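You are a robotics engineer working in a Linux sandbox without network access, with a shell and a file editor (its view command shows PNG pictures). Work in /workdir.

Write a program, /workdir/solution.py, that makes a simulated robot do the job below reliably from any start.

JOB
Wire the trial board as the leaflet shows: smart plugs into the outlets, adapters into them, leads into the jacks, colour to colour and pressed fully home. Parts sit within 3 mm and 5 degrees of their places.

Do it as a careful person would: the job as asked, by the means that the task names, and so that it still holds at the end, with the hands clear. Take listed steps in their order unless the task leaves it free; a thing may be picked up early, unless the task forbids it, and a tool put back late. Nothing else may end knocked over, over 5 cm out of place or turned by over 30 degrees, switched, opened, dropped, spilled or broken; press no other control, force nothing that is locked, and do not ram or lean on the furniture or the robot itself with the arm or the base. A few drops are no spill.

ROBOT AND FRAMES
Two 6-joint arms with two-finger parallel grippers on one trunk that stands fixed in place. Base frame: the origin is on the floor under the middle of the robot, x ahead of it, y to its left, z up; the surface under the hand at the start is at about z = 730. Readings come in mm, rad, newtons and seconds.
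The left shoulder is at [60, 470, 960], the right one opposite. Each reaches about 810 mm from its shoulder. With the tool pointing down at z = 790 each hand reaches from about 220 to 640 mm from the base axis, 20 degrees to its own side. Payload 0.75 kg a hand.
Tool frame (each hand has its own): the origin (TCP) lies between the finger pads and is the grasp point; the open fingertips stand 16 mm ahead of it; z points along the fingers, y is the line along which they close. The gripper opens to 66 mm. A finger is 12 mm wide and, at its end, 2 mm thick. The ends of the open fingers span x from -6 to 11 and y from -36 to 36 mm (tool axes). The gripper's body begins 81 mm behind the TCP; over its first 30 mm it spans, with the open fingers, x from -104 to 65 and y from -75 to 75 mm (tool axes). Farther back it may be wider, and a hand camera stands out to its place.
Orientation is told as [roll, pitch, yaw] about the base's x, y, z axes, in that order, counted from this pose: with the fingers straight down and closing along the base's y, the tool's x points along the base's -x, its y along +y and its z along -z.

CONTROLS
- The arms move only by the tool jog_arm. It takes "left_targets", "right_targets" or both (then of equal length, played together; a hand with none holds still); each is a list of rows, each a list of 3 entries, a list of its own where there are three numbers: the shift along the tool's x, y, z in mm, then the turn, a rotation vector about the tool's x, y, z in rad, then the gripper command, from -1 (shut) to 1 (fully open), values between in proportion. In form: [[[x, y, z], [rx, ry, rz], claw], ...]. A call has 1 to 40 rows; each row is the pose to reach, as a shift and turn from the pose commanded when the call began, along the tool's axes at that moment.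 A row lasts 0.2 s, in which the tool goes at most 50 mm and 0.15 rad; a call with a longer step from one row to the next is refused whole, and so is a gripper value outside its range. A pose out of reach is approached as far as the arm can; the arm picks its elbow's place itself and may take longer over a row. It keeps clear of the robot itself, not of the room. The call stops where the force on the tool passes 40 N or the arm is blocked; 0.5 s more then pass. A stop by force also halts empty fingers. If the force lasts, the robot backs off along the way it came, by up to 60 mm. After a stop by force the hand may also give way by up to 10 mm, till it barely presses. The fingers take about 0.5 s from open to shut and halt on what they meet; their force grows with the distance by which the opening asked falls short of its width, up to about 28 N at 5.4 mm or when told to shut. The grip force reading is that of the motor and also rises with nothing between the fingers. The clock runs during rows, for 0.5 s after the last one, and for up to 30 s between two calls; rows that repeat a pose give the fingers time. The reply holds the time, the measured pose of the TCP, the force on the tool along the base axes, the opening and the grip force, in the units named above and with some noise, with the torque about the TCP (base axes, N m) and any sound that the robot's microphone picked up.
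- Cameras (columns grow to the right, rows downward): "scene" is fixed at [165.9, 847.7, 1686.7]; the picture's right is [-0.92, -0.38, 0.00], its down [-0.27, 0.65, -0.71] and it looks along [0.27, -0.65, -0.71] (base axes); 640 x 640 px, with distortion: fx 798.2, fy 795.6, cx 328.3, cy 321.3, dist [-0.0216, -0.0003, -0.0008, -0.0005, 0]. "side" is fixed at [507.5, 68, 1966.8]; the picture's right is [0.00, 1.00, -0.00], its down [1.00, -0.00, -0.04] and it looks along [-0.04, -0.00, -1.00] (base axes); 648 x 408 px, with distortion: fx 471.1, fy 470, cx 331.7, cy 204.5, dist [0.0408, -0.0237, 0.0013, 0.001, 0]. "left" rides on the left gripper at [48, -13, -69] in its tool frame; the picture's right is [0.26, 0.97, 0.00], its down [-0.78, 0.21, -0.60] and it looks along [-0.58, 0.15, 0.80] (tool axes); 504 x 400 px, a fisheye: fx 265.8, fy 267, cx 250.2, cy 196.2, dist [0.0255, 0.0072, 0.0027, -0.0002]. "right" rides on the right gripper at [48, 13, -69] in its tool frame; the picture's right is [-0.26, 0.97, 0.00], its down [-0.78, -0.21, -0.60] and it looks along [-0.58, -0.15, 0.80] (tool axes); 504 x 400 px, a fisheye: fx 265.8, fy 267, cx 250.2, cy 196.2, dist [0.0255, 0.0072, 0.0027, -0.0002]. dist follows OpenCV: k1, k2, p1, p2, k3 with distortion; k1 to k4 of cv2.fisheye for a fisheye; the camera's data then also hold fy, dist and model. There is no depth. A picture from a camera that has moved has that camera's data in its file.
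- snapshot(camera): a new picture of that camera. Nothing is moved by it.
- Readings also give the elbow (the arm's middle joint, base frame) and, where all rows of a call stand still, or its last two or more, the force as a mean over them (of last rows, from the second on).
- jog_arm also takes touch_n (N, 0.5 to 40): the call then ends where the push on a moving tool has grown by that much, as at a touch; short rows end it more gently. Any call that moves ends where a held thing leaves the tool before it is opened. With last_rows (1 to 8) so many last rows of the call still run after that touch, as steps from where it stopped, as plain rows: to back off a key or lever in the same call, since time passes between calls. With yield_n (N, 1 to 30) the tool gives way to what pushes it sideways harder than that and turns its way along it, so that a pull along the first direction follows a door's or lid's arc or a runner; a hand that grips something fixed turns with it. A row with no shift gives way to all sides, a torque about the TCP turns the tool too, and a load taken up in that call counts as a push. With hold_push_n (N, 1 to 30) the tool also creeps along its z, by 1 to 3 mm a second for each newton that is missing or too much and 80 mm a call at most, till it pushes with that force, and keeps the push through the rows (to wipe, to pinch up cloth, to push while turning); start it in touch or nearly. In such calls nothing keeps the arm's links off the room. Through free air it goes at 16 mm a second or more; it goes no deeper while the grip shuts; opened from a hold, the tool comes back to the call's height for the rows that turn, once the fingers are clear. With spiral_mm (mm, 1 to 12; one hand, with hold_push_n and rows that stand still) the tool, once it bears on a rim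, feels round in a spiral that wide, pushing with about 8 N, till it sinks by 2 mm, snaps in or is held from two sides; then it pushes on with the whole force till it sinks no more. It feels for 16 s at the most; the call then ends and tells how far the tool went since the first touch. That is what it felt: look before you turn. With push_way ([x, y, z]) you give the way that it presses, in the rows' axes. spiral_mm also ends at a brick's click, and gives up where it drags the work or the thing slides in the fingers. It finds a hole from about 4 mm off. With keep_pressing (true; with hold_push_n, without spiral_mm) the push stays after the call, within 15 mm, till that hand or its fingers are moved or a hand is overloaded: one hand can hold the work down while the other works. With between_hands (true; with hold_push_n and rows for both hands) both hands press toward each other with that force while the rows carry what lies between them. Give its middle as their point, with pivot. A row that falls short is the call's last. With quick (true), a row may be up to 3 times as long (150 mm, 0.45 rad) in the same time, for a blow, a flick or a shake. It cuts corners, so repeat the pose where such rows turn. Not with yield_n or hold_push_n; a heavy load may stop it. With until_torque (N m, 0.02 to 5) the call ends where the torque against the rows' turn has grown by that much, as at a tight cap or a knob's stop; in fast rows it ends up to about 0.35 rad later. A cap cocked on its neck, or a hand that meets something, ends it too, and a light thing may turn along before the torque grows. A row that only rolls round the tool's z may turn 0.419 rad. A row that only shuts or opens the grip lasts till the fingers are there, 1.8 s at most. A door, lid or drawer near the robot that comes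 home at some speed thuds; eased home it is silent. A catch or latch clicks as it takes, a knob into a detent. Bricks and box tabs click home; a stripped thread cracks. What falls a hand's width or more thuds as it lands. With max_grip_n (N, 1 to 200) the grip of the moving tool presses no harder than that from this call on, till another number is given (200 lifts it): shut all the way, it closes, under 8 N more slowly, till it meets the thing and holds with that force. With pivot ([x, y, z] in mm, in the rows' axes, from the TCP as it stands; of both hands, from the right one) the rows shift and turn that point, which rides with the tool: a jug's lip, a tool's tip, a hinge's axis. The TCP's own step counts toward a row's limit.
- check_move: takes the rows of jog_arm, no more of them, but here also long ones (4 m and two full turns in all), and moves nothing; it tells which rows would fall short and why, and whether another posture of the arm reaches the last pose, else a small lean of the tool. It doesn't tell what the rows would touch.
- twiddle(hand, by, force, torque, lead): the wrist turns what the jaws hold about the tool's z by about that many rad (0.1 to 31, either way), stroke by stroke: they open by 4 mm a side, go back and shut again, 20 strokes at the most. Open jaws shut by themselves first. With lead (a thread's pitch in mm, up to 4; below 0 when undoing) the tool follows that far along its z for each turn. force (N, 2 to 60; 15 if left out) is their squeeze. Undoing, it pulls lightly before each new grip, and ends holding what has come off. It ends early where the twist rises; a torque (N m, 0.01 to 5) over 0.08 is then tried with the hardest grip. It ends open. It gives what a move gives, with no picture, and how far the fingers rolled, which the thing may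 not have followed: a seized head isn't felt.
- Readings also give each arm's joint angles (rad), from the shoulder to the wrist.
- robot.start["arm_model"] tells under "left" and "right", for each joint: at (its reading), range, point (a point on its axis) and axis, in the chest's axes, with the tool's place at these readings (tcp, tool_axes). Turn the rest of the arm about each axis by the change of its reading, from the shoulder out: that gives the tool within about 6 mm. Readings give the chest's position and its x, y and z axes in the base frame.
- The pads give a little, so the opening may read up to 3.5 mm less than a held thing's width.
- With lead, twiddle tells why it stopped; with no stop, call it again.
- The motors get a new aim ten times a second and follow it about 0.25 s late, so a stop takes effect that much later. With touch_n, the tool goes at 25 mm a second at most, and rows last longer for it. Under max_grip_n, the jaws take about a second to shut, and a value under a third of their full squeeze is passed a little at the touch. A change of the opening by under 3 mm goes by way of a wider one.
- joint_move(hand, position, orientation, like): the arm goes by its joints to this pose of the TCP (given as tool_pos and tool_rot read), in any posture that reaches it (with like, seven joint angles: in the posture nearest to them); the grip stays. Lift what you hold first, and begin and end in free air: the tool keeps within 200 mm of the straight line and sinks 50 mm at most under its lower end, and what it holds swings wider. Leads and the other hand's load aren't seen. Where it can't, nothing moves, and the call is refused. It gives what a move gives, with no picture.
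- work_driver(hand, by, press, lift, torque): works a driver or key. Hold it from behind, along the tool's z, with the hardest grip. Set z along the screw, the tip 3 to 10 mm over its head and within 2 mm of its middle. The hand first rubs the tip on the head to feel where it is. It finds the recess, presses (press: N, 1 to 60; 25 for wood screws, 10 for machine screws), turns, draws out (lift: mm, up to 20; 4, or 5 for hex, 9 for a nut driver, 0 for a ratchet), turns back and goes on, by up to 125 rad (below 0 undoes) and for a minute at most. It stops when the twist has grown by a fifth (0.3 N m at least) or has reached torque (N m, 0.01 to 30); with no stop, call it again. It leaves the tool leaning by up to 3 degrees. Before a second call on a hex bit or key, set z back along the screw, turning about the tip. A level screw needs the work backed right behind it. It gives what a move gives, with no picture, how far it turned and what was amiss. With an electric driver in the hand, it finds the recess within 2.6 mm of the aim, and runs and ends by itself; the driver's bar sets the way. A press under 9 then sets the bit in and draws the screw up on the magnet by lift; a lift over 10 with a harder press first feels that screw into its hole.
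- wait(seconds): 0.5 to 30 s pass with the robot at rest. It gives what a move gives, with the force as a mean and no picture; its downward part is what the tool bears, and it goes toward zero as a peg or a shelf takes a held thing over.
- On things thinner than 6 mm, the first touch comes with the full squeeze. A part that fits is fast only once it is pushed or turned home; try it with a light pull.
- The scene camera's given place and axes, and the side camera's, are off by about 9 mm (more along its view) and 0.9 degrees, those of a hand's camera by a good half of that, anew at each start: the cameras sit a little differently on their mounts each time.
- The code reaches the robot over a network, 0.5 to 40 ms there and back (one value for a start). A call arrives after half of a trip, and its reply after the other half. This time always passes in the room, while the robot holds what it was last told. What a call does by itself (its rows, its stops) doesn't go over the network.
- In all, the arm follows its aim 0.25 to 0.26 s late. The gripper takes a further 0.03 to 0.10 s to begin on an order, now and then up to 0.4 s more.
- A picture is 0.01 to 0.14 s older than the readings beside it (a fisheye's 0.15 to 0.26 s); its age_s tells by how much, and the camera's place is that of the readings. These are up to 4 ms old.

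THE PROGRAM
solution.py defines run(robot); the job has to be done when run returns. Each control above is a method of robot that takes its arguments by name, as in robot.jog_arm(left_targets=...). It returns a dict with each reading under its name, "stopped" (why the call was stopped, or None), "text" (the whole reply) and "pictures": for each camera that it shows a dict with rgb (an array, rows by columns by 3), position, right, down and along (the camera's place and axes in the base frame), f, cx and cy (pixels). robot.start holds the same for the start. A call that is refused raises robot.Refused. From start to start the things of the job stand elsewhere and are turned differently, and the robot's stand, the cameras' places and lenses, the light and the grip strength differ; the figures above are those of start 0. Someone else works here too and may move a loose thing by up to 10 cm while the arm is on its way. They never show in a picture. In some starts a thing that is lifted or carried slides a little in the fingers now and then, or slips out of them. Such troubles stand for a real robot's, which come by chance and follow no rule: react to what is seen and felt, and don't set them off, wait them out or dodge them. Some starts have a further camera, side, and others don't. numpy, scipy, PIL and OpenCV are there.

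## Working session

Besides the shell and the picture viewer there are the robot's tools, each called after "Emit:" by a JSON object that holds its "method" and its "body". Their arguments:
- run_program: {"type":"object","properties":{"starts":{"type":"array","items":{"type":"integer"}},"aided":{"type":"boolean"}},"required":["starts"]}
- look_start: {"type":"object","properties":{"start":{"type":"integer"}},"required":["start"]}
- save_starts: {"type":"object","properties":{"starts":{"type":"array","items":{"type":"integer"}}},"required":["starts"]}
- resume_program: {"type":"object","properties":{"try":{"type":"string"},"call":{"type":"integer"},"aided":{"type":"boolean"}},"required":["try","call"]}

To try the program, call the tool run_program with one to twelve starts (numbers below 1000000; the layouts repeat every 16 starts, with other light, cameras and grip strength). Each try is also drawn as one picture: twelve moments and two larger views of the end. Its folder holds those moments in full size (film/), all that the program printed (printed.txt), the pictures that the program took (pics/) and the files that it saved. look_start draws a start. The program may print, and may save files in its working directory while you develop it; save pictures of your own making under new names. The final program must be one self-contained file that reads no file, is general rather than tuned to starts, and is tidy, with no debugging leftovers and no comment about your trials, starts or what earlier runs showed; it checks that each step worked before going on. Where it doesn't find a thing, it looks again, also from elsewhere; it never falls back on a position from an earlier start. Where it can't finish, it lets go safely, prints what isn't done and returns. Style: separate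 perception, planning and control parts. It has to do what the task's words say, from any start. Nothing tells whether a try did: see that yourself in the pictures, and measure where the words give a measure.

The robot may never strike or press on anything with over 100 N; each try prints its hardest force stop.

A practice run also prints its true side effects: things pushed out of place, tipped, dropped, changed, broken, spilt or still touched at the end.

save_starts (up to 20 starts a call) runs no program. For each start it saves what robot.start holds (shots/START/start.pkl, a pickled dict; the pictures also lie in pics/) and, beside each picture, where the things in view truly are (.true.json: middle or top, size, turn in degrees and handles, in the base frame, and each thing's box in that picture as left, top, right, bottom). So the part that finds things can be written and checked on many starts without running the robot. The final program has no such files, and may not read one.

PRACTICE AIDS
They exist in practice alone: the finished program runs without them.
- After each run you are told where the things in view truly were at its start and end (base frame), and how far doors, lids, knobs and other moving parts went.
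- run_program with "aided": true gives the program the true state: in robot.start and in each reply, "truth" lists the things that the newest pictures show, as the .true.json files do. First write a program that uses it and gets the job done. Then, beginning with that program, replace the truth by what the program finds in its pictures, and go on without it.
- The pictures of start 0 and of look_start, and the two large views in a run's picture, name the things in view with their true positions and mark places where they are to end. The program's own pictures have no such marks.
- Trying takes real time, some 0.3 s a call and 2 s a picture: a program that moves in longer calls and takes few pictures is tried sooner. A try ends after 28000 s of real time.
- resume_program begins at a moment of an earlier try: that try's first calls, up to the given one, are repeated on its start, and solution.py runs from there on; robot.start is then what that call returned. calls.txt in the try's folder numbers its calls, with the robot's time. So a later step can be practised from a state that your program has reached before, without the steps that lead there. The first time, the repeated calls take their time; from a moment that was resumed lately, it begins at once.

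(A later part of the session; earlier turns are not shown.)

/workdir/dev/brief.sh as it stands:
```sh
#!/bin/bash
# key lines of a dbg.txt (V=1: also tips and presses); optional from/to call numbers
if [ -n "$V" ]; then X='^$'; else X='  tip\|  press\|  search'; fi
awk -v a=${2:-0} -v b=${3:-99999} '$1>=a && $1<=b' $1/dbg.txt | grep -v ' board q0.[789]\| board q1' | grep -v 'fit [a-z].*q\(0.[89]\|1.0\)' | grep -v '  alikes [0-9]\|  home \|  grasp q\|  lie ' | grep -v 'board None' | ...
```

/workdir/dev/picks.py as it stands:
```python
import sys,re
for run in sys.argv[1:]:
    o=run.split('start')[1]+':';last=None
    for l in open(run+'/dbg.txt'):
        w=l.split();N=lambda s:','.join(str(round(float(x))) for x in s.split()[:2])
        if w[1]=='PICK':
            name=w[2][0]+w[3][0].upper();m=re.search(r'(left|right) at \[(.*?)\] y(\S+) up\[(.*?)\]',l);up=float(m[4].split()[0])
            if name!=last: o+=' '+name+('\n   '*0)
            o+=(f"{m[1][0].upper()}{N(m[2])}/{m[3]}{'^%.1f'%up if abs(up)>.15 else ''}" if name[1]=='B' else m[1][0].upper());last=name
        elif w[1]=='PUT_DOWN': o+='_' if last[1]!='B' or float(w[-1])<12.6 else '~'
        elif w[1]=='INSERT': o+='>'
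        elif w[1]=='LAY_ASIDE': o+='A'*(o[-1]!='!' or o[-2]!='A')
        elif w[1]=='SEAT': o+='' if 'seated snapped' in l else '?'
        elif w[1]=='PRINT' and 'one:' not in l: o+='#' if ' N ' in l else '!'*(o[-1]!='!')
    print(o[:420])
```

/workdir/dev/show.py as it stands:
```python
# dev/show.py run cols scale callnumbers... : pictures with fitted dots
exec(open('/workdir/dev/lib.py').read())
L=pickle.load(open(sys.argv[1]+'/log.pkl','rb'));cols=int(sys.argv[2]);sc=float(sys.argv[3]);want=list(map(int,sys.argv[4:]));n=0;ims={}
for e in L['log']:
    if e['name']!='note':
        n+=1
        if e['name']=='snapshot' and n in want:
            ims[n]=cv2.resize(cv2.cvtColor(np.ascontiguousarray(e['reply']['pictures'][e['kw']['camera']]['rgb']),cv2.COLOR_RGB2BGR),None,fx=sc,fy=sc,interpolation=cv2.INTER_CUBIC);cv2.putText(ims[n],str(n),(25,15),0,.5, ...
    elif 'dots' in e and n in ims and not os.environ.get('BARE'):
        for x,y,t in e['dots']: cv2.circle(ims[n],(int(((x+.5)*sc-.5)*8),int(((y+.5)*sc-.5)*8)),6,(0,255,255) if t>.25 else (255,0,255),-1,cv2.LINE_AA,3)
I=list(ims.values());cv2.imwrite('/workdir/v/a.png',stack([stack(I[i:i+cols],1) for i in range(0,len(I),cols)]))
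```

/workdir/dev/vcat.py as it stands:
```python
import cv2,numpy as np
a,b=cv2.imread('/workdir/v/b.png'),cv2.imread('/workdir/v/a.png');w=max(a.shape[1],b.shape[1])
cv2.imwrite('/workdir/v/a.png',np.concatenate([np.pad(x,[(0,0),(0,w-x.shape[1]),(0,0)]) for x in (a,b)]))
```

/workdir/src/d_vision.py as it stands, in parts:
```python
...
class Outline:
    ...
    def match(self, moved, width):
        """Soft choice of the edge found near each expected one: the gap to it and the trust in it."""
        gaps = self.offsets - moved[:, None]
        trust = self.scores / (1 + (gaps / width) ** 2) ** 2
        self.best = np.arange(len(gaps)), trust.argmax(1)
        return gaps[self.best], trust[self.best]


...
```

```bash
cd /workdir; for s in 101 108 109 110 100 105; do (cd runs/019_start$s; split -b 39m log.pkl log.part_); done; timeout 120 python3 dev/picks.py runs/019_start* 2>&1 | sed 's/[0-9-]*,[0-9-]*\/[0-9-]*//g' | cut -c1-400 | tail -30; grep -c UPSET runs/019*/dbg.txt | tr '\n' ' '; echo; grep -h 'FLIP' runs/019*/dbg.txt | cut -c1-100
```

```text
100: bSR> rSR_L> gSR_!L!L!L!L!L_L_L_L> bAL_R> bBL!L!L_ rAL!L> rBL_!L_ gAL!L_L!L!L_L>?L>?L>?L>?L>?L>?L>?L>?L>?L> bBR_R># rBR> gBL_
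101: bSR> rSR_L> gSR_L>!R!
102: bSR> rSR!AR_L> gSR_!L!AL_L!L_L>!>!L_L> bAL_R> bBL_ rAL!L> rBL_ gAL!L_L_L> bBR> rBR> gBL_!R_R_R_R_R_R_R_R_R_R_R_R_R_R
103: bSR> rSR_L>!R_L> gSR_L> bAL_!R> bBL_R_ rAL!L!L_L> rBL_ gAL> bBR># rBR_R> gBL_!R>#
104: bSR> rSR_L> gSR_!R!R_L> bAL_R> bBL_!L_R!R_ rAL!L_L> rBL_ gAL!L!L_L_L> bBR> rBR> gBL_R_R!R>#
105: bSR> rSR_L> gSR_!R!R_L> bAL!L_R_R_R>! bBL_R_!R_ rAL> rBL_ gAL!L_L_!L_L> bBR!R> rBR_R> gBL!L^-0.5_R>?R>
106: bSR> rSR_L> gSR_L>!L_R_L> bAL> bBL_!R~ rAL!L!L!L!L!L_L_L> rBL_ gAL!L_L_L_L> bBR_R_R_R_R_R_R_R_R_R_R_R_R_R_R_R_R_R_ rBL
107: bSR>!R!R!R_R_R!R_R> rSR_L> gSR_L> bAL!L_R> bBL_R~ rAL!L_L_L> rBL_!L_ gAL> bBR> rBR> gBL~R>
108: bSR> rSR_L> gSR_L> bAL!L_R>!R!R!AR_R_L_R>!R!R!AL_R_R> bBR_!L_ rAL> rBL_ gAL!L!L!L!L!L_L!L!L!L!L!L!L!L!L!L!L!L!L!L!L!L!L!L!L!L!L!L!L!L!L!L!L!L!L!L!
109: bSR>!R!R! rSR_L> gSR_L>!
110: bSR> rSR_!R_L> gSR_L> bAL_!L> bBL_R_!R_ rAL> rBL_ gAL!L_L>?L>#?L>#?L>?L>#?L>#?L>#?L>#?L>?L>#?
113: bSR_L> rSR_L>!L_L_L> gSR_L> bAL_L> bBL_ rAL!L_L> rBL_R_ gAL!L> bBL>!L> rBR> gBL_L~R_R_R_R_R_R_R_R_R_R_R_R_R_R_
runs/019_start100/dbg.txt:0 runs/019_start101/dbg.txt:0 runs/019_start102/dbg.txt:0 runs/019_start103/dbg.txt:0 runs/019_start104/dbg.txt:1 runs/019_start105/dbg.txt:0 runs/019_start106/dbg.txt:0 runs/019_start107/dbg.txt:0 runs/019_start108/dbg.txt:0 runs/019_start109/dbg.txt:0 runs/019_start110/dbg.txt:0 runs/019_start113/dbg.txt:0 
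476   alikes FLIP 0.1>1.5 0.64u 0.89u 0.00u 0.00u 0.00u 0.91u 0.00u 0.71u
171   alikes FLIP 0.0>1.5 0.75 0.13 0.91 0.12 0.99 0.10 0.91 0.14
306   alikes FLIP 0.0>1.5 0.61u 0.29u 0.80u 0.32u 0.82 0.29 0.76 0.31u
129   alikes FLIP 0.0>1.5 0.78 0.27 0.98 0.16 1.00 0.13 0.98 0.09
412   alikes FLIP 0.0>0.6 0.81 0.33 0.89 0.33 0.90 0.39 0.87 0.42
120   alikes FLIP 0.0>1.5 0.76 0.17u 0.93 0.27 0.99 0.16 0.93 0.21
305   alikes FLIP 0.0>0.2 0.92 0.34 0.86 0.20 0.92 0.31u 0.95 0.27
308   alikes FLIP 0.2>0.9 0.72 0.19 0.78 0.18 0.79 0.35 0.87 0.31
312   alikes FLIP 0.0>1.1 0.76 0.35 0.84 0.22 0.88 0.31u 0.93 0.34
318   alikes FLIP 0.0>1.5 0.62 0.25 0.75 0.05 0.68 0.19 0.84 0.30
45   alikes FLIP 0.3>0.7 0.09u 0.08u 0.01u 0.04u 0.11u 0.04 0.09u 0.08u
86   alikes FLIP 0.0>1.2 0.82 0.27u 0.99u 0.16u 1.00 0.18u 0.99u 0.26u
204   alikes FLIP 0.2>0.8 0.80 0.36 0.94 0.35 0.77 0.22 0.84 0.24
292   alikes FLIP 0.1>0.3 0.85 0.41 0.92 0.33 0.81 0.41 0.84 0.39
505   alikes FLIP 0.1>0.3 0.83u 0.45u 0.71 0.52u 0.87u 0.35u 0.77 0.41u
516   alikes FLIP 0.3>0.5 0.83 0.24 0.89 0.20 0.88 0.27 0.96 0.23
```

```bash
cd /workdir; echo == 109; dev/brief.sh runs/019_start109 | head -40 | cut -c1-130; echo == 101;  dev/brief.sh runs/019_start101 95 | head -70 | cut -c1-130
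```

```text
== 109
0 DROPS {'blueS': 1, 'greenA': 2, 'red adapter': 1, 'blueB': 1}
18 PICK blueS right at [474.3 -306.7 751.1] y-8 pitch 23
26 INSERT blueS right gap 35.4 grasp [0.1 -22.7 0.1]
27 DROP blueS [498.5 -254.6 867.9]
29 PRINT dropped
32 LOCATE blueS
40 SNATCH 
40 PICK blueS right at [512.5 -259.2 746.1] y-1 up[0 -0.7 0.7] pitch 23
48 PRINT the fingers did not close on the blueS
48 SNATCH 
48 PICK blueS right at [513.4 -247.3 741.5] y7 up[-0.1 -0.4 0.9] pitch 11
50 PRINT the blueS has moved
50 LOCATE blueS
58 SNATCH 
58 PRINT there is no way to grasp the blueS
58 LOCATE blueS
66 SNATCH 
66 PRINT there is no way to grasp the blueS
66 LOCATE blueS
74 SNATCH 
74 PRINT there is no way to grasp the blueS
74 LOCATE blueS
82 SNATCH 
82 PRINT there is no way to grasp the blueS
82 LOCATE redS
84 PICK redS right at [464. -443.6 750.7] y-7 pitch 8
92 PUT_DOWN [286.7 45.7 745.2] y-60 up[-0.6 0 0.8] gap 35.2
98 PICK redS left at [286.8 42.9 743.9] y-61 up[-0.6 0 0.8] pitch 30
107 INSERT redS left gap 35.3 grasp [0.3 -30 -0.1]
135 SEAT redS [-0.2 -0.1 0.3] [-0.5 0.2 -0.3] seated snapped
135 PICK greenS right at [472.1 -372.3 751.2] y-7 pitch 0
144 fit greenS q0.77 n194 sup0.16 x2 d [0.7 0.2 0.4] [0.1 0 0.] z777 roll0
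144 PUT_DOWN [337.5 0 746.] y0 up[0.4 0 0.9] gap 35.3
150 fit greenS q0.69 n204 sup0.16 x10 d [-1.3 -3.2 -0.1] [-2.2 1. -2.9] z745 roll-1
150 PICK greenS left at [336.4 -3.2 745.3] y-3 up[0.4 0 0.9] pitch 8
159 INSERT greenS left gap 35.3 grasp [-0.2 -7.6 0.2]
181 SEAT greenS [-0.3 0.1 0.4] [0.1 0 0.2] seated snapped
181 LOCATE blueS
190 SNATCH 
190 PRINT there is no way to grasp the blueS
== 101
103 SEAT redS [-0.2 0.1 0.2] [-0.2 0.1 0.1] seated snapped
103 PICK greenS right at [404.4 -352.2 750.1] y8 pitch -8
112 fit greenS q0.77 n178 sup0.34 x2 d [0.6 -0.5 0.6] [-0.4 -0.2 -0.4] z779 roll-1
112 PUT_DOWN [371.8 -44.3 746.] y-20 up[0.4 0 0.9] gap 35.5
118 PICK greenS left at [371.3 -43.8 745.] y-20 up[0.4 0 0.9] pitch 8
127 INSERT greenS left gap 35.5 grasp [-0.5 -7.6 -0.1]
128 DROP greenS [484.5 66.8 884.4]
130 PRINT dropped
133 LOCATE greenS
176 PRINT the greenS is not to be found
176 LOCATE greenS
220 PRINT the greenS is not to be found
220 LOCATE greenS
264 PRINT the greenS is not to be found
264 LOCATE greenS
310 PRINT the greenS is not to be found
310 LOCATE greenS
354 PRINT the greenS is not to be found
354 LOCATE greenS
398 SNATCH 
398 PICK greenS right at [634.7 -129.3 775.3] y113 up[0.3 0.6 -0.7] pitch -180*
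400 fit FAILED greenS q0.06 n226 sup-0.74 x10 d [-2.4 25.4 20.1] [94. -3.4 -4.7] z778 roll-128
400 PRINT the greenS is not where it was
400 LOCATE greenS
443 PRINT the greenS is not to be found
443 LOCATE greenS
487 PRINT the greenS is not to be found
487 LOCATE greenS
531 PRINT the greenS is not to be found
532 PRINT Not done: greenS, blueA, red adapter, green adapter, blueB, red barrel plug, green barrel plug
```

```bash
cd /workdir; grep -n 'search' runs/019_start101/dbg.txt | awk -F: '{print $2}' | awk '$1>130 && $1<180' | cut -c1-80; timeout 200 python3 dev/show.py runs/019_start109 4 0.9 34 36 38 40 42 44 48 50 2>&1 | tail -3; cp v/a.png v/b.png; BARE=1 timeout 200 python3 dev/show.py runs/019_start101 4 0.9 135 137 139 142 144 146 148 150 152 154 156 158 2>&1 | tail -3; timeout 60 python3 dev/vcat.py
```

```text
135   search  0s
137   search  0s
139   search  0s
141   search  0s
143   search  0s
145   search  0s
147   search  0s
149   search  0s
151   search  0s
153   search  0s
155   search  0s
157   search  0s
160   search  green s q0.15 m-3=0 0s
162   search  green s q0.55 m1=0 0s
164   search  green s q0.20 m-0=0 0s
166   search  0s
168   search  0s
170   search  green s q0.68 m6=0 1s
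172   search  0s
174   search  green s q0.86 m8=0 0s
176   search  green s q0.23 m-1=0 0s
179   search  0s
```

View /workdir/v/a.png

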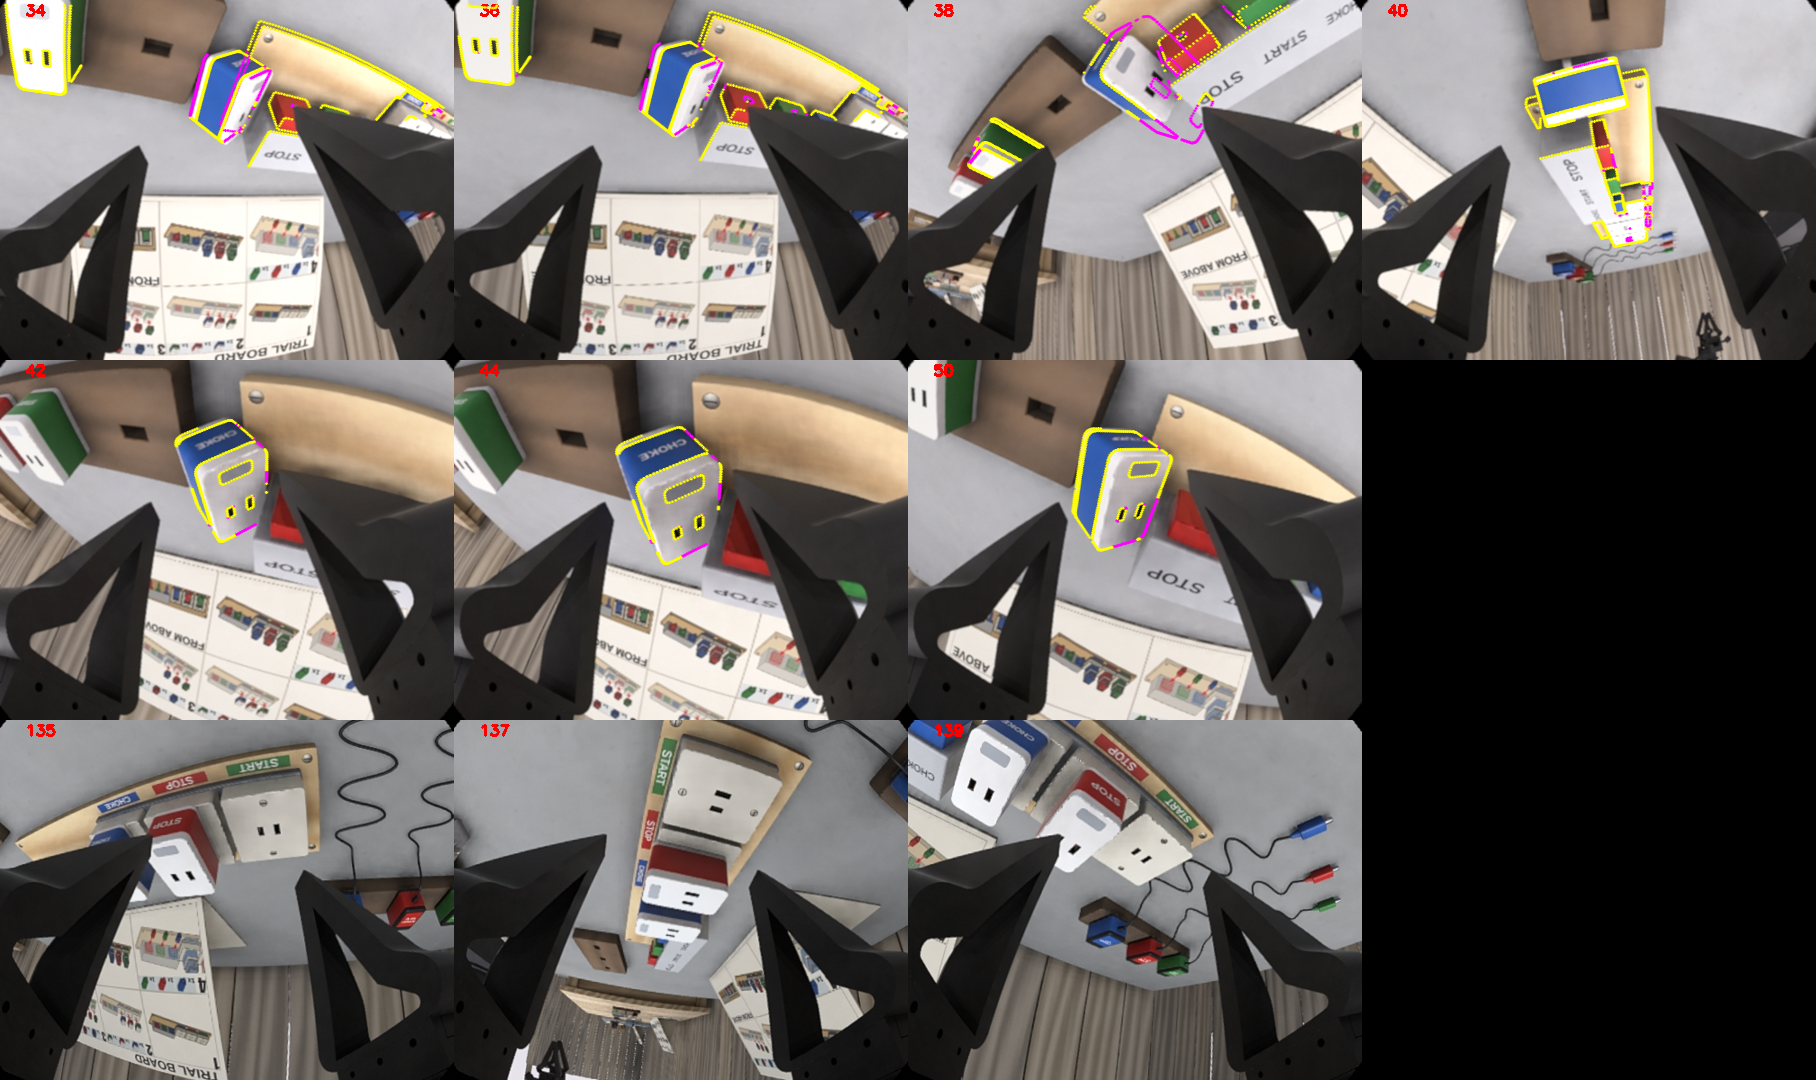

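```bash
cd /workdir; for r in runs/01[6-9]_start*; do awk -v r=${r#runs/} '/PICK|INSERT|PUT_DOWN/{last=$0; if($2=="PICK") pk=$1" "$3" "$4} /left the tool/{split(last,a," "); print r, "pick@"pk, "last:"a[2], "slip@"$1, $5,$6}' $r/dbg.txt; done | tr '\n' ';' | sed 's/;/\n/g' | cut -c1-90; echo; ls -d runs/01[6-9]_start* | wc -l
```

```text
016_start2 pick@451 green barrel last:PICK slip@512 row 5
017_start17 pick@343 blue barrel last:INSERT slip@359 row 6
018_start34 pick@259 red adapter last:PICK slip@270 row 7
018_start46 pick@64 red smart last:INSERT slip@74 row 15
018_start51 pick@63 red smart last:INSERT slip@73 row 7
019_start102 pick@186 green smart last:INSERT slip@197 row 3
019_start108 pick@176 blue adapter last:INSERT slip@187 row 8
019_start108 pick@269 blue adapter last:INSERT slip@280 row 9
019_start108 pick@377 blue barrel last:PUT_DOWN slip@388 row 7
019_start108 pick@463 green adapter last:PICK slip@473 row 8
019_start110 pick@52 red smart last:PUT_DOWN slip@62 row 10
019_start113 pick@73 red smart last:INSERT slip@84 row 8

46
```

```bash
cd /workdir; echo == 110; V=1 dev/brief.sh runs/019_start110 400 500 | cut -c1-130 | head -70; echo == 106; dev/brief.sh runs/019_start106 560 650 | cut -c1-130 | head -24
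```

```text
== 110
401 SEAT greenA [0.7 -0.8 2.2] [1.8 3.1 0.2] NOT SEATED snapped
401 PICK greenA left at [508.4 94.2 809.7] y0 up[-0.1 0 1.] pitch 15
408 INSERT greenA left gap 30.0 grasp [-0.8 -15.4 -0.]
409 tip [0 -0.4] d -11.7 rot [2.8 3.1 0.3] F [9.2 -9.5 10.5] snaps 5
409 press 13
411 tip [-0.3 0.5] d -11.9 rot [0.2 1.4 -0.1] F [14.8 -12.8 17.7] snaps 5
411 press 17
413 tip [-0.2 0.7] d -11.9 rot [-0.4 1.3 0.1] F [20.4 -17.8 23.1] snaps 5
413 press 19
415 tip [-0.2 0.7] d -11.8 rot [-0.5 0.8 0.2] F [24.6 -19. 24.6] snaps 5
415 press 20
417 tip [-0.2 0.9] d -11.5 rot [-0.4 1.1 0.3] F [10.4 -3. 18.2] snaps 5
417 press 26
418 PRINT stopped in row 4 (left hand): 40 N 
421 SEAT greenA [0.6 0.6 3.4] [-0.4 2.3 0.3] NOT SEATED snapped
421 PICK greenA left at [508.3 95.6 810.9] y0 pitch 15
429 INSERT greenA left gap 30.3 grasp [-1.8 -14.4 0.5]
430 tip [0.2 -0.4] d -10.6 rot [0.8 2.8 0.2] F [1.2 -3. 7.9] snaps 5
430 press 13
432 tip [0.6 0.3] d -11.7 rot [-0.4 1.3 0.2] F [14.4 -12.3 20.5] snaps 5
432 press 15
434 tip [0.6 0.4] d -11.6 rot [-0.2 1.2 0.2] F [12.9 -8.5 20.8] snaps 5
434 press 18
436 tip [0.5 0.5] d -11.6 rot [-0.5 1.1 -0.] F [15.7 -10.6 23.4] snaps 5
436 press 21
437 PRINT stopped in row 4 (left hand): 40 N 
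440 SEAT greenA [1.1 0.2 3.1] [-0.3 2.3 -0.2] NOT SEATED snapped
440 PICK greenA left at [508.8 95.1 810.6] y-0 pitch 15
448 INSERT greenA left gap 30.6 grasp [-3.9 -15.3 -0.1]
449 tip [0.4 -0.8] d -10.9 rot [2.9 3. -0.3] F [-17.8 16.3 2.2] snaps 5
449 press 13
451 tip [0.2 0.5] d -11.9 rot [-0.7 2.1 -0.6] F [15.2 -12.1 18.2] snaps 5
451 press 17
453 tip [-0.1 0.8] d -11.8 rot [-1. 1.8 -0.2] F [18.8 -12.7 20.6] snaps 5
453 press 20
455 tip [-0.2 0.9] d -11.6 rot [-1.1 1.3 0.1] F [26.3 -17.8 23.1] snaps 5
455 press 23
457 tip [-0.3 0.9] d -11.6 rot [-0.9 1. 0.4] F [8.1 1.4 20.8] snaps 5
457 press 26
459 tip [-0.3 0.9] d -11.5 rot [-1. 1. 0.3] F [7.4 5.8 20.3] snaps 5
459 press 0
463 SEAT greenA [0.6 0.4 2.5] [0.1 3.7 -0.8] NOT SEATED snapped
463 PICK greenA left at [508.3 95.3 810.] y-1 up[-0.1 0 1.] pitch 15
470 INSERT greenA left gap 30.2 grasp [1. -14.9 -0.3]
471 tip [0 0.8] d -11.1 rot [-0.8 3.6 -0.7] F [-10.1 6.9 3.9] snaps 5
471 press 13
473 tip [0.2 0.4] d -11.4 rot [0.1 1.8 -0.3] F [13.7 -11.8 21.1] snaps 5
473 press 15
475 tip [0.1 0.4] d -11.5 rot [0.1 1.5 0.] F [18. -14.9 20.8] snaps 5
475 press 18
477 tip [0.1 0.5] d -11.6 rot [0 1.3 -0.1] F [21.1 -15.9 22.4] snaps 5
477 press 21
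478 PRINT stopped in row 4 (left hand): 40 N 
481 SEAT greenA [0.9 0 2.8] [0.3 2.4 -0.7] NOT SEATED snapped
481 PICK greenA left at [508.6 94.8 810.3] y-1 pitch 15
490 INSERT greenA left gap 30.1 grasp [-1.5 -16.2 0.3]
491 tip [0.4 -0.3] d -11.4 rot [1.6 2.7 -0.8] F [-13.3 11.2 2.8] snaps 5
491 press 13
493 tip [0.4 0.2] d -12.1 rot [-0.3 0.9 -0.2] F [14.1 -13.4 16.6] snaps 5
493 press 18
495 tip [0.2 0.6] d -11.9 rot [-0.8 1.8 0.1] F [21. -16.2 22.3] snaps 5
495 press 20
497 tip [0 0.6] d -11.9 rot [-0.6 1.2 0.2] F [18.8 -12.5 22.3] snaps 5
497 press 23
498 PRINT stopped in row 3 (left hand): 40 N 
== 106
561 PUT_DOWN [297.7 -213.2 736.3] y-100 gap 12.1
567 PICK blueB right at [294.3 -206.5 737.] y-124 pitch 0*
575 PUT_DOWN [297.7 -213.2 736.3] y-100 gap 11.9
581 PICK blueB right at [291.4 -208.4 737.7] y-124 pitch 0*
589 PUT_DOWN [297.7 -213.2 736.3] y-100 gap 11.9
595 PICK blueB right at [296.6 -208.8 736.7] y-124 pitch 0*
603 PUT_DOWN [297.7 -213.2 736.3] y-100 gap 12.3
609 PICK blueB right at [290.8 -208.2 737.1] y-125 pitch 0*
617 PUT_DOWN [297.7 -213.2 736.3] y-100 gap 12.0
623 PICK blueB right at [292.5 -208.3 737.3] y-124 pitch 0*
631 PUT_DOWN [297.7 -213.2 736.3] y-100 gap 11.8
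637 PICK blueB right at [293.2 -207.5 738.8] y-124 up[0 -0.1 1.] pitch 0*
645 PUT_DOWN [297.7 -213.2 736.3] y-100 gap 11.8
```

```bash
cd /workdir; dev/brief.sh runs/019_start110 335 402 | cut -c1-130 | head -20; BARE=1 timeout 200 python3 dev/show.py runs/019_start110 4 0.9 354 356 358 360 362 364 366 368 369 370 371 372 373 374 375 376 377 378 379 380 381 382 383 384 385 401 403 2>&1 | tail -3
```

```text
336 PICK greenA left at [663.5 379.5 755.1] y-5 pitch 15
347 DROP greenA [376.3 255.2 829.4]
349 PRINT dropped
352 LOCATE greenA
354 PICK greenA left at [410.1 255.7 751.3] y179 up[-1. 0 -0.] pitch 68
359 fit greenA q0.78 n229 sup0.88 x9 d [-1.3 0.8 0.4] [0 -0.7 1.5] z752 roll87
363 fit greenA q0.72 n192 sup0.86 x3 d [-1.1 0.2 -2.5] [-0.1 5.2 -0.2] z785 roll153
364 PUT_DOWN [289. 114.6 743.7] y80 up[-0.7 0 0.7] gap 30.2
366 fit greenA q0.69 n201 sup0.55 x3 d [-0.2 1.3 0.1] [-0.2 -0.1 1.6] z770 roll2
370 fit greenA q0.79 n200 sup0.49 x9 d [3.3 2.5 2.5] [3.5 0.5 -0.2] z743 roll3
370 PICK greenA left at [287.3 119.1 743.2] y80 up[-0.7 0 0.7] pitch 15
379 INSERT greenA left gap 31.5 grasp [0.5 -13.7 -0.3]
389 SLID q0.92 [2.3 0.4 9.1] [0.4 -2.5 -0.4]
401 SEAT greenA [0.7 -0.8 2.2] [1.8 3.1 0.2] NOT SEATED snapped
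401 PICK greenA left at [508.4 94.2 809.7] y0 up[-0.1 0 1.] pitch 15
```

View /workdir/v/a.png

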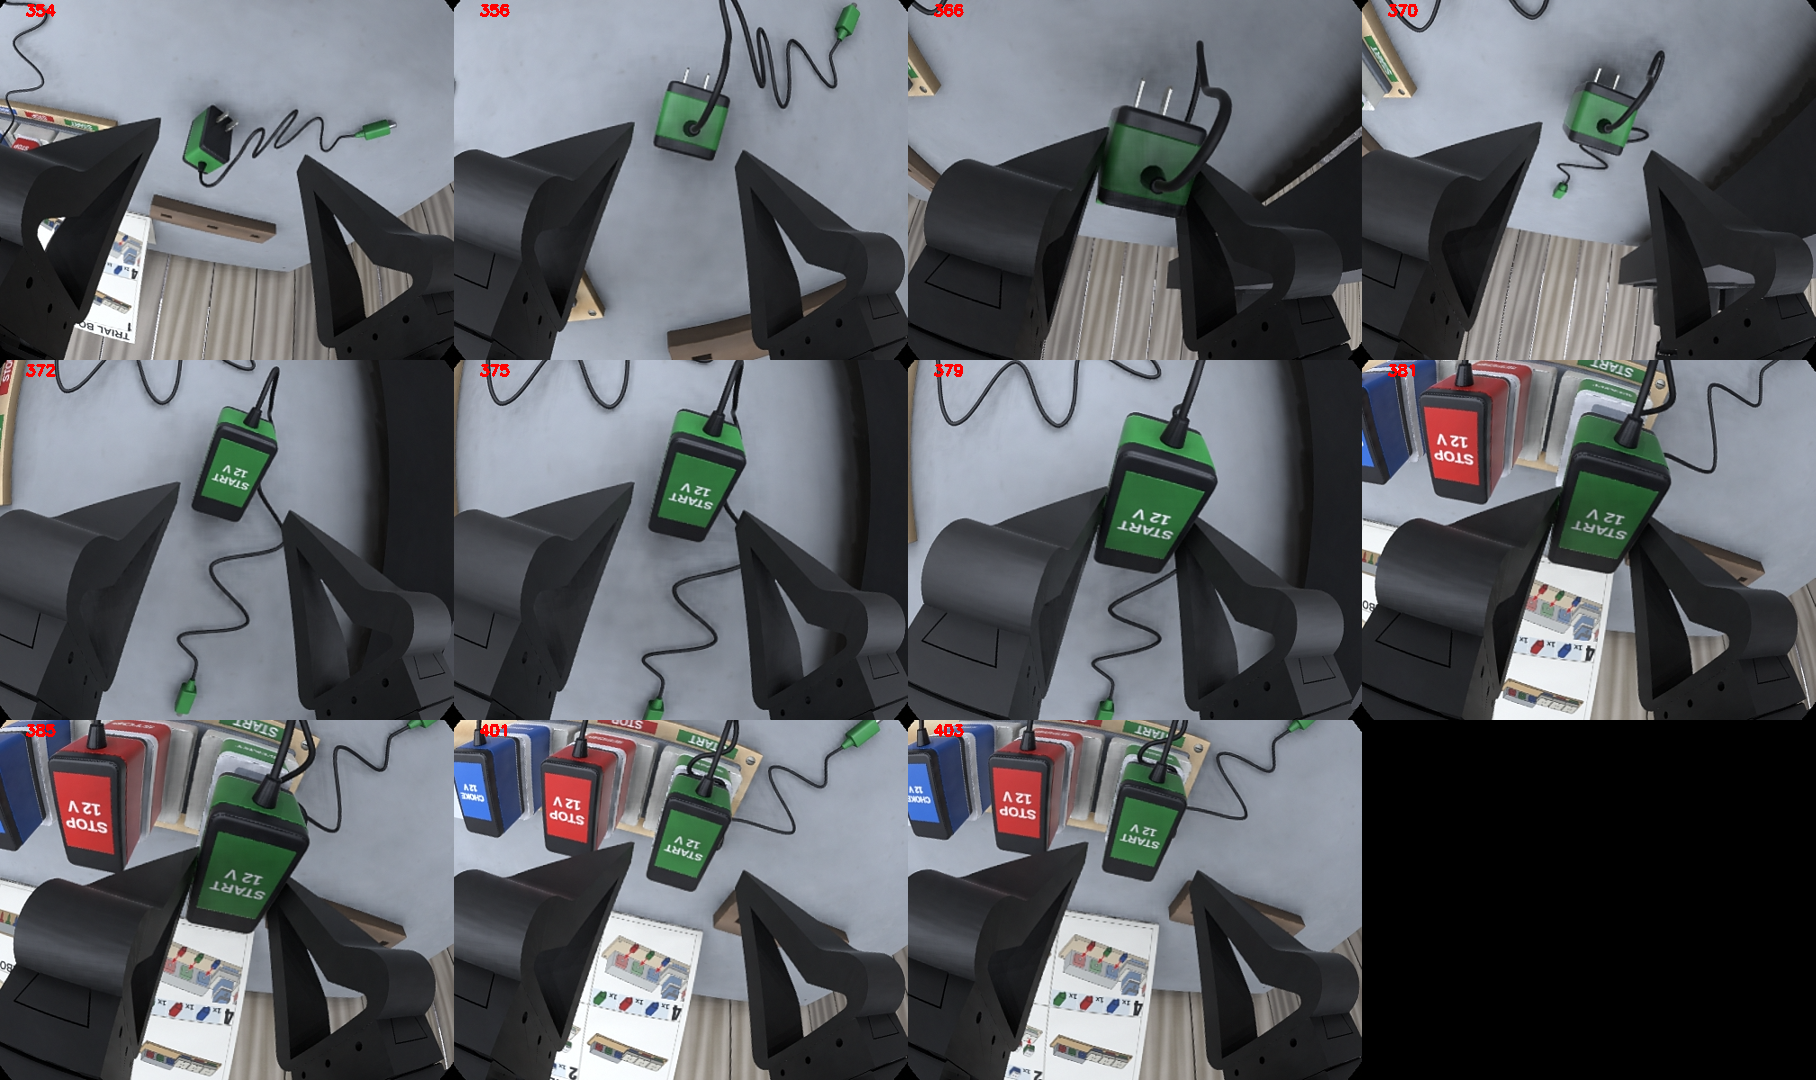

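```bash
cd /workdir; cat > dev/seats.py <<'E'
import sys,re,numpy as np
G={}
for r in sys.argv[1:]:
    last={}
    for l in open(r+'/dbg.txt'):
        m=re.match(r'(\d+) SEAT (\w+) (smart|adapter|barrel)[a-z ]*\[([^\]]*)\] \[([^\]]*)\] (.*)',l)
        if m: last[m[2],m[3]]=(m[1],np.array(m[4].split(),float),np.array(m[5].split(),float),m[6])
    for (c,k),(n,p,a,t) in last.items():
        g=-p[0] if k=='barrel' else p[2];G.setdefault(k,[]).append(g)
        if g>(1.0 if k=='barrel' else .75): print(r[5:],n,c,k,p,a,t)
for k,g in G.items(): print(k,len(g),np.round(np.percentile(g,[5,25,50,75,90,95]),1))
E
python3 dev/seats.py runs/01[789]_start*; for s in 105 102 100; do echo == $s; dev/brief.sh runs/019_start$s | grep 'A ' | grep 'INSERT\|SEAT\|PUT' | cut -c1-110 | head -12; done
```

```text
017_start21 414 red barrel [-1.2 -0.2  0. ] [ 0.  -0.5 -0.7] seated snapped
017_start23 104 red smart [-0.4  0.1  0.8] [-0.2 -0.6 -0.1] seated snapped
017_start23 308 green adapter [-0.2  0.1  0.8] [-0.4 -0.5  0.1] seated snapped
017_start26 338 blue barrel [-1.1 -0.6  0.4] [-10.4  -0.6  -1.6] seated snapped
017_start26 365 red barrel [-1.3 -0.5  0.8] [-11.9  -0.2  -1. ] seated snapped
017_start27 345 green adapter [ 0.3 -0.1  0.8] [-0.2 -0.6 -0. ] seated snapped
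017_start27 425 red barrel [-1.3 -0.5 -2.8] [ 2.3 -0.6 -0.6] seated snapped
017_start27 455 green barrel [-1.2 -0.  -0.3] [ 0.  -0.1 -1. ] seated snapped
018_start32 354 blue barrel [-1.1 -0.7  0.8] [-8.8 -0.6 -1.5] seated snapped
018_start33 421 green adapter [ 0.9 -0.5  1.2] [ 0.   0.3 -0. ] seated snapped
018_start33 1587 red barrel [-1.5 -0.6  1. ] [-11.1  -0.6  -1.3] seated snapped
018_start36 352 green adapter [ 0.3 -0.4  1. ] [-0.1 -0.3 -0.2] seated snapped
018_start36 474 green barrel [-1.2 -0.2 -0.7] [ 2.3 -0.5 -0.6] seated snapped
018_start37 315 green adapter [ 0.3 -0.1  0.8] [-0.  -0.7 -0.2] seated snapped
018_start37 445 green barrel [-1.2 -0.6  0.7] [-10.6  -0.3  -1.9] seated snapped
018_start38 320 blue barrel [-1.1 -0.6  0.5] [-6.7  0.4 -1.5] seated snapped
018_start38 343 red barrel [-1.4 -0.7  0.3] [-7.3 -1.  -1.8] seated snapped
018_start38 394 green barrel [-1.3 -0.4  0.8] [-7.9 -1.2 -1.4] seated snapped
018_start40 361 blue barrel [-1.3 -0.8  1.1] [-9.8 -0.9 -1.8] seated snapped
018_start40 391 red barrel [-1.1 -0.1  0.6] [ 1.5 -0.3 -0.6] seated snapped
018_start43 439 green barrel [-1.4 -0.2 -1.4] [-38.7   0.7  -0.8] seated snapped
018_start45 350 blue barrel [-1.3  0.3 -1.6] [26.4 -0.3  0.2] seated snapped
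018_start46 397 green adapter [0.1 0.2 0.8] [-0.6 -0.6  0.1] seated snapped
018_start46 428 blue barrel [-1.3 -0.8  1.1] [-9.8 -0.9 -1.8] seated snapped
018_start46 573 green barrel [-1.2 -0.7  0.2] [-10.7  -0.7  -0.7] seated snapped
018_start51 418 blue barrel [-1.2 -0.5  0.7] [-10.3  -0.6  -1.1] seated snapped
018_start51 498 green barrel [-1.1  0.2 -0.3] [ 0.9  0.2 -0.3] seated snapped
019_start100 685 green adapter [1.4 0.  1.4] [ 0.2  3.2 -0.2] seated snapped
019_start102 503 green adapter [ 1.2 -0.2  1.2] [-0.2  2.2  0.4] seated snapped
019_start103 537 green barrel [-1.2 -0.   0.7] [ 2.1 -0.8 -0.2] seated snapped
019_start104 550 red barrel [-1.2 -0.6  0.5] [-6.4 -0.1 -2. ] seated snapped
019_start104 633 green barrel [-1.2 -0.4  0.6] [-9.1 -0.6 -1.1] seated snapped
019_start105 267 blue adapter [ 0.5 -0.1  1.5] [0.2 3.5 0.5] seated snapped
019_start107 550 blue barrel [-1.2 -0.5  0.9] [-8.  -0.2 -1.2] seated snapped
019_start107 579 red barrel [-1.1 -0.2 -0.2] [-37.1  -0.1  -0.6] seated snapped
019_start107 627 green barrel [-1.2  0.1 -1.7] [-26.4  -0.5  -0.9] seated snapped
019_start110 581 green adapter [1.  0.4 2.4] [0.1 2.9 0.1] NOT SEATED snapped
019_start113 438 green adapter [ 0.6 -0.2  0.8] [-0.5 -0.8 -0.2] seated snapped
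smart 106 [-0.1  0.   0.1  0.2  0.4  0.5]
adapter 100 [0.  0.2 0.4 0.6 0.8 1. ]
barrel 81 [0.4 0.6 0.9 1.1 1.3 1.3]
== 105
243 INSERT blueA right gap 30.3 grasp [0.3 -30 0.2]
267 SEAT blueA [0.5 -0.1 1.5] [0.2 3.5 0.5] seated snapped
336 INSERT redA left gap 30.5 grasp [-0.2 -29.7 -0.4]
359 SEAT redA [0 -0.1 0.1] [0 0.2 -0.2] seated snapped
454 INSERT greenA left gap 30.1 grasp [-0.1 -22.5 0.3]
474 SEAT greenA [0.1 0.1 0.1] [-0.2 0.1 0.2] seated snapped
== 102
300 INSERT blueA right gap 30.2 grasp [0 -22.4 0.4]
322 SEAT blueA [-0.1 0 0.3] [0.6 0.3 -0.1] seated snapped
370 INSERT redA left gap 29.9 grasp [0.2 -45.2 0.8]
398 SEAT redA [-0.8 0.3 0.2] [-0.3 0.4 0.5] seated snapped
477 INSERT greenA left gap 31.6 grasp [0.3 -13.6 -0.3]
503 SEAT greenA [1.2 -0.2 1.2] [-0.2 2.2 0.4] seated snapped
== 100
274 INSERT blueA right gap 30.4 grasp [-0.2 -30.1 0.5]
299 SEAT blueA [-0.3 0 0.3] [0.3 0.2 0.2] seated snapped
369 INSERT redA left gap 30.3 grasp [0 -22.3 0.1]
403 SEAT redA [0.1 0 0.4] [-0.1 -0.2 -0.1] seated snapped
513 INSERT greenA left gap 31.5 grasp [0 -13.6 -0.2]
539 SEAT greenA [1.1 -0.8 2.6] [1.2 3.9 -0.2] NOT SEATED NO SNAP
546 INSERT greenA left gap 31.4 grasp [-0.4 -15.4 -0.4]
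559 SEAT greenA [0.8 -0.8 2.2] [0.6 3.5 0.] NOT SEATED NO SNAP
566 INSERT greenA left gap 30.4 grasp [-1.7 -14.7 -0.3]
575 SEAT greenA [1.2 0.1 1.8] [-0.7 3.2 0.2] NOT SEATED snapped
582 INSERT greenA left gap 30.2 grasp [0.3 -15. -0.1]
591 SEAT greenA [1.1 0 1.6] [-0.6 3.2 0.3] NOT SEATED snapped
```

```bash
cd /workdir; echo == 108; dev/brief.sh runs/019_start108 455 590 | cut -c1-130 | head -60
```

```text
== 108
455 PUT_DOWN [297.7 -33.2 736.3] y-100 gap 12.0
461 PICK greenA left at [601.4 354.2 748.3] y5 pitch 15
463 PRINT the greenA has moved
463 PICK greenA left at [551.4 346.2 749.3] y-7 pitch 8
473 PRINT stopped in row 8 (left hand): the held thing left the tool
476 LOCATE greenA
479 PICK greenA left at [436. 345. 744.7] y-9 up[0.2 0 1.] pitch 8
481 fit greenA q0.76 n211 sup0.69 x2 d [2.8 0.1 -0.8] [0 -1.8 1.6] z744 roll1
484 fit greenA q0.77 n219 sup0.77 x2 d [0.3 -0.1 1.] [0 -0.6 0.] z745 roll1
489 DROP greenA [377.9 346.7 812.7]
491 PRINT dropped
494 LOCATE greenA
500 PICK greenA left at [380.8 365.3 749.1] y10 up[0 -1. -0.2] pitch -90*
505 alikes FLIP 0.1>0.3 0.83u 0.45u 0.71 0.52u 0.87u 0.35u 0.77 0.41u
505 fit greenA q0.77 n269 sup0.87 x9 d [-14.7 1. 32.3] [-1.3 -179.6 -12.] z744 roll-83
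514 PRINT the fingers did not close on the greenA
514 PICK greenA left at [361.9 389.5 743.9] y-170 up[0 -1. 0.1] pitch 90*
516 alikes FLIP 0.3>0.5 0.83 0.24 0.89 0.20 0.88 0.27 0.96 0.23
516 PRINT the greenA has moved
516 LOCATE greenA
518 PICK greenA left at [341.2 421.4 745.9] y5 up[0 -1. -0.] pitch -90*
526 PUT_DOWN [272.9 115. 745.5] y-100 up[0 -1. 0.] gap 33.0
528 fit greenA q0.71 n265 sup0.87 x3 d [0.2 -0.5 -0.1] [-1.5 0.3 -0.7] z769 roll-92
532 fit greenA q0.77 n309 sup0.88 x9 d [2.8 -3.5 -1.3] [1.4 -3.3 0.1] z749 roll-89
532 PICK greenA left at [271.2 112.5 749.1] y-97 up[0 -1. 0.] pitch 90*
534 fit greenA q0.73 n256 sup0.86 x9 d [2.1 -2. 1.4] [-1.8 1.4 -1.8] z748 roll-90
536 fit FAILED greenA q0.61 n247 sup0.76 x10 d [-1.6 -1.4 -1.5] [0.1 2.9 0.2] z748 roll-90
536 PRINT the greenA is not where it was
536 LOCATE greenA
539 PICK greenA left at [267. 113. 746.8] y-96 up[0 -1. -0.] pitch 90*
542 fit FAILED greenA q0.60 n334 sup0.81 x10 d [1.9 -2.1 1.7] [1.5 0.7 -0.7] z749 roll-91
542 PRINT the greenA is not where it was
542 LOCATE greenA
545 PICK greenA left at [266.6 113.7 747.1] y-96 up[0 -1. -0.] pitch 90*
548 fit FAILED greenA q0.61 n337 sup0.82 x10 d [2.3 -2.1 2.6] [1.5 0.5 -0.4] z749 roll-91
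548 PRINT the greenA is not where it was
548 LOCATE greenA
551 PICK greenA left at [267.1 112.7 746.5] y-96 up[0 -1. -0.] pitch 90*
554 fit FAILED greenA q0.58 n336 sup0.81 x10 d [1. -2.2 1.1] [0.7 0.6 -0.6] z749 roll-91
554 PRINT the greenA is not where it was
554 LOCATE greenA
557 PICK greenA left at [267.4 112.7 746.7] y-96 up[0 -1. -0.] pitch 90*
560 fit FAILED greenA q0.58 n325 sup0.82 x10 d [1.5 -2. 1.] [0.7 0.7 -0.7] z749 roll-91
560 PRINT the greenA is not where it was
560 LOCATE greenA
563 PICK greenA left at [267. 113.1 746.9] y-96 up[0 -1. -0.] pitch 90*
566 fit FAILED greenA q0.60 n336 sup0.81 x10 d [1.8 -2.5 1.3] [1. 0.4 -0.4] z749 roll-91
566 PRINT the greenA is not where it was
566 LOCATE greenA
569 PICK greenA left at [266.9 113.3 746.8] y-96 up[0 -1. -0.] pitch 90*
572 fit FAILED greenA q0.59 n337 sup0.81 x10 d [1.9 -2. 1.8] [1.2 0.6 -0.3] z749 roll-91
572 PRINT the greenA is not where it was
572 LOCATE greenA
575 PICK greenA left at [267.1 113.2 747.] y-96 up[0 -1. -0.] pitch 90*
578 fit FAILED greenA q0.58 n322 sup0.83 x10 d [1.9 -2.2 1.2] [0.5 0.8 -1.5] z749 roll-91
578 PRINT the greenA is not where it was
578 LOCATE greenA
581 PICK greenA left at [267.3 113.1 747.] y-96 up[0 -1. -0.] pitch 90*
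584 fit FAILED greenA q0.59 n335 sup0.81 x10 d [1.1 -1.3 0.2] [0.5 0.7 -0.3] z748 roll-92
584 PRINT the greenA is not where it was
```

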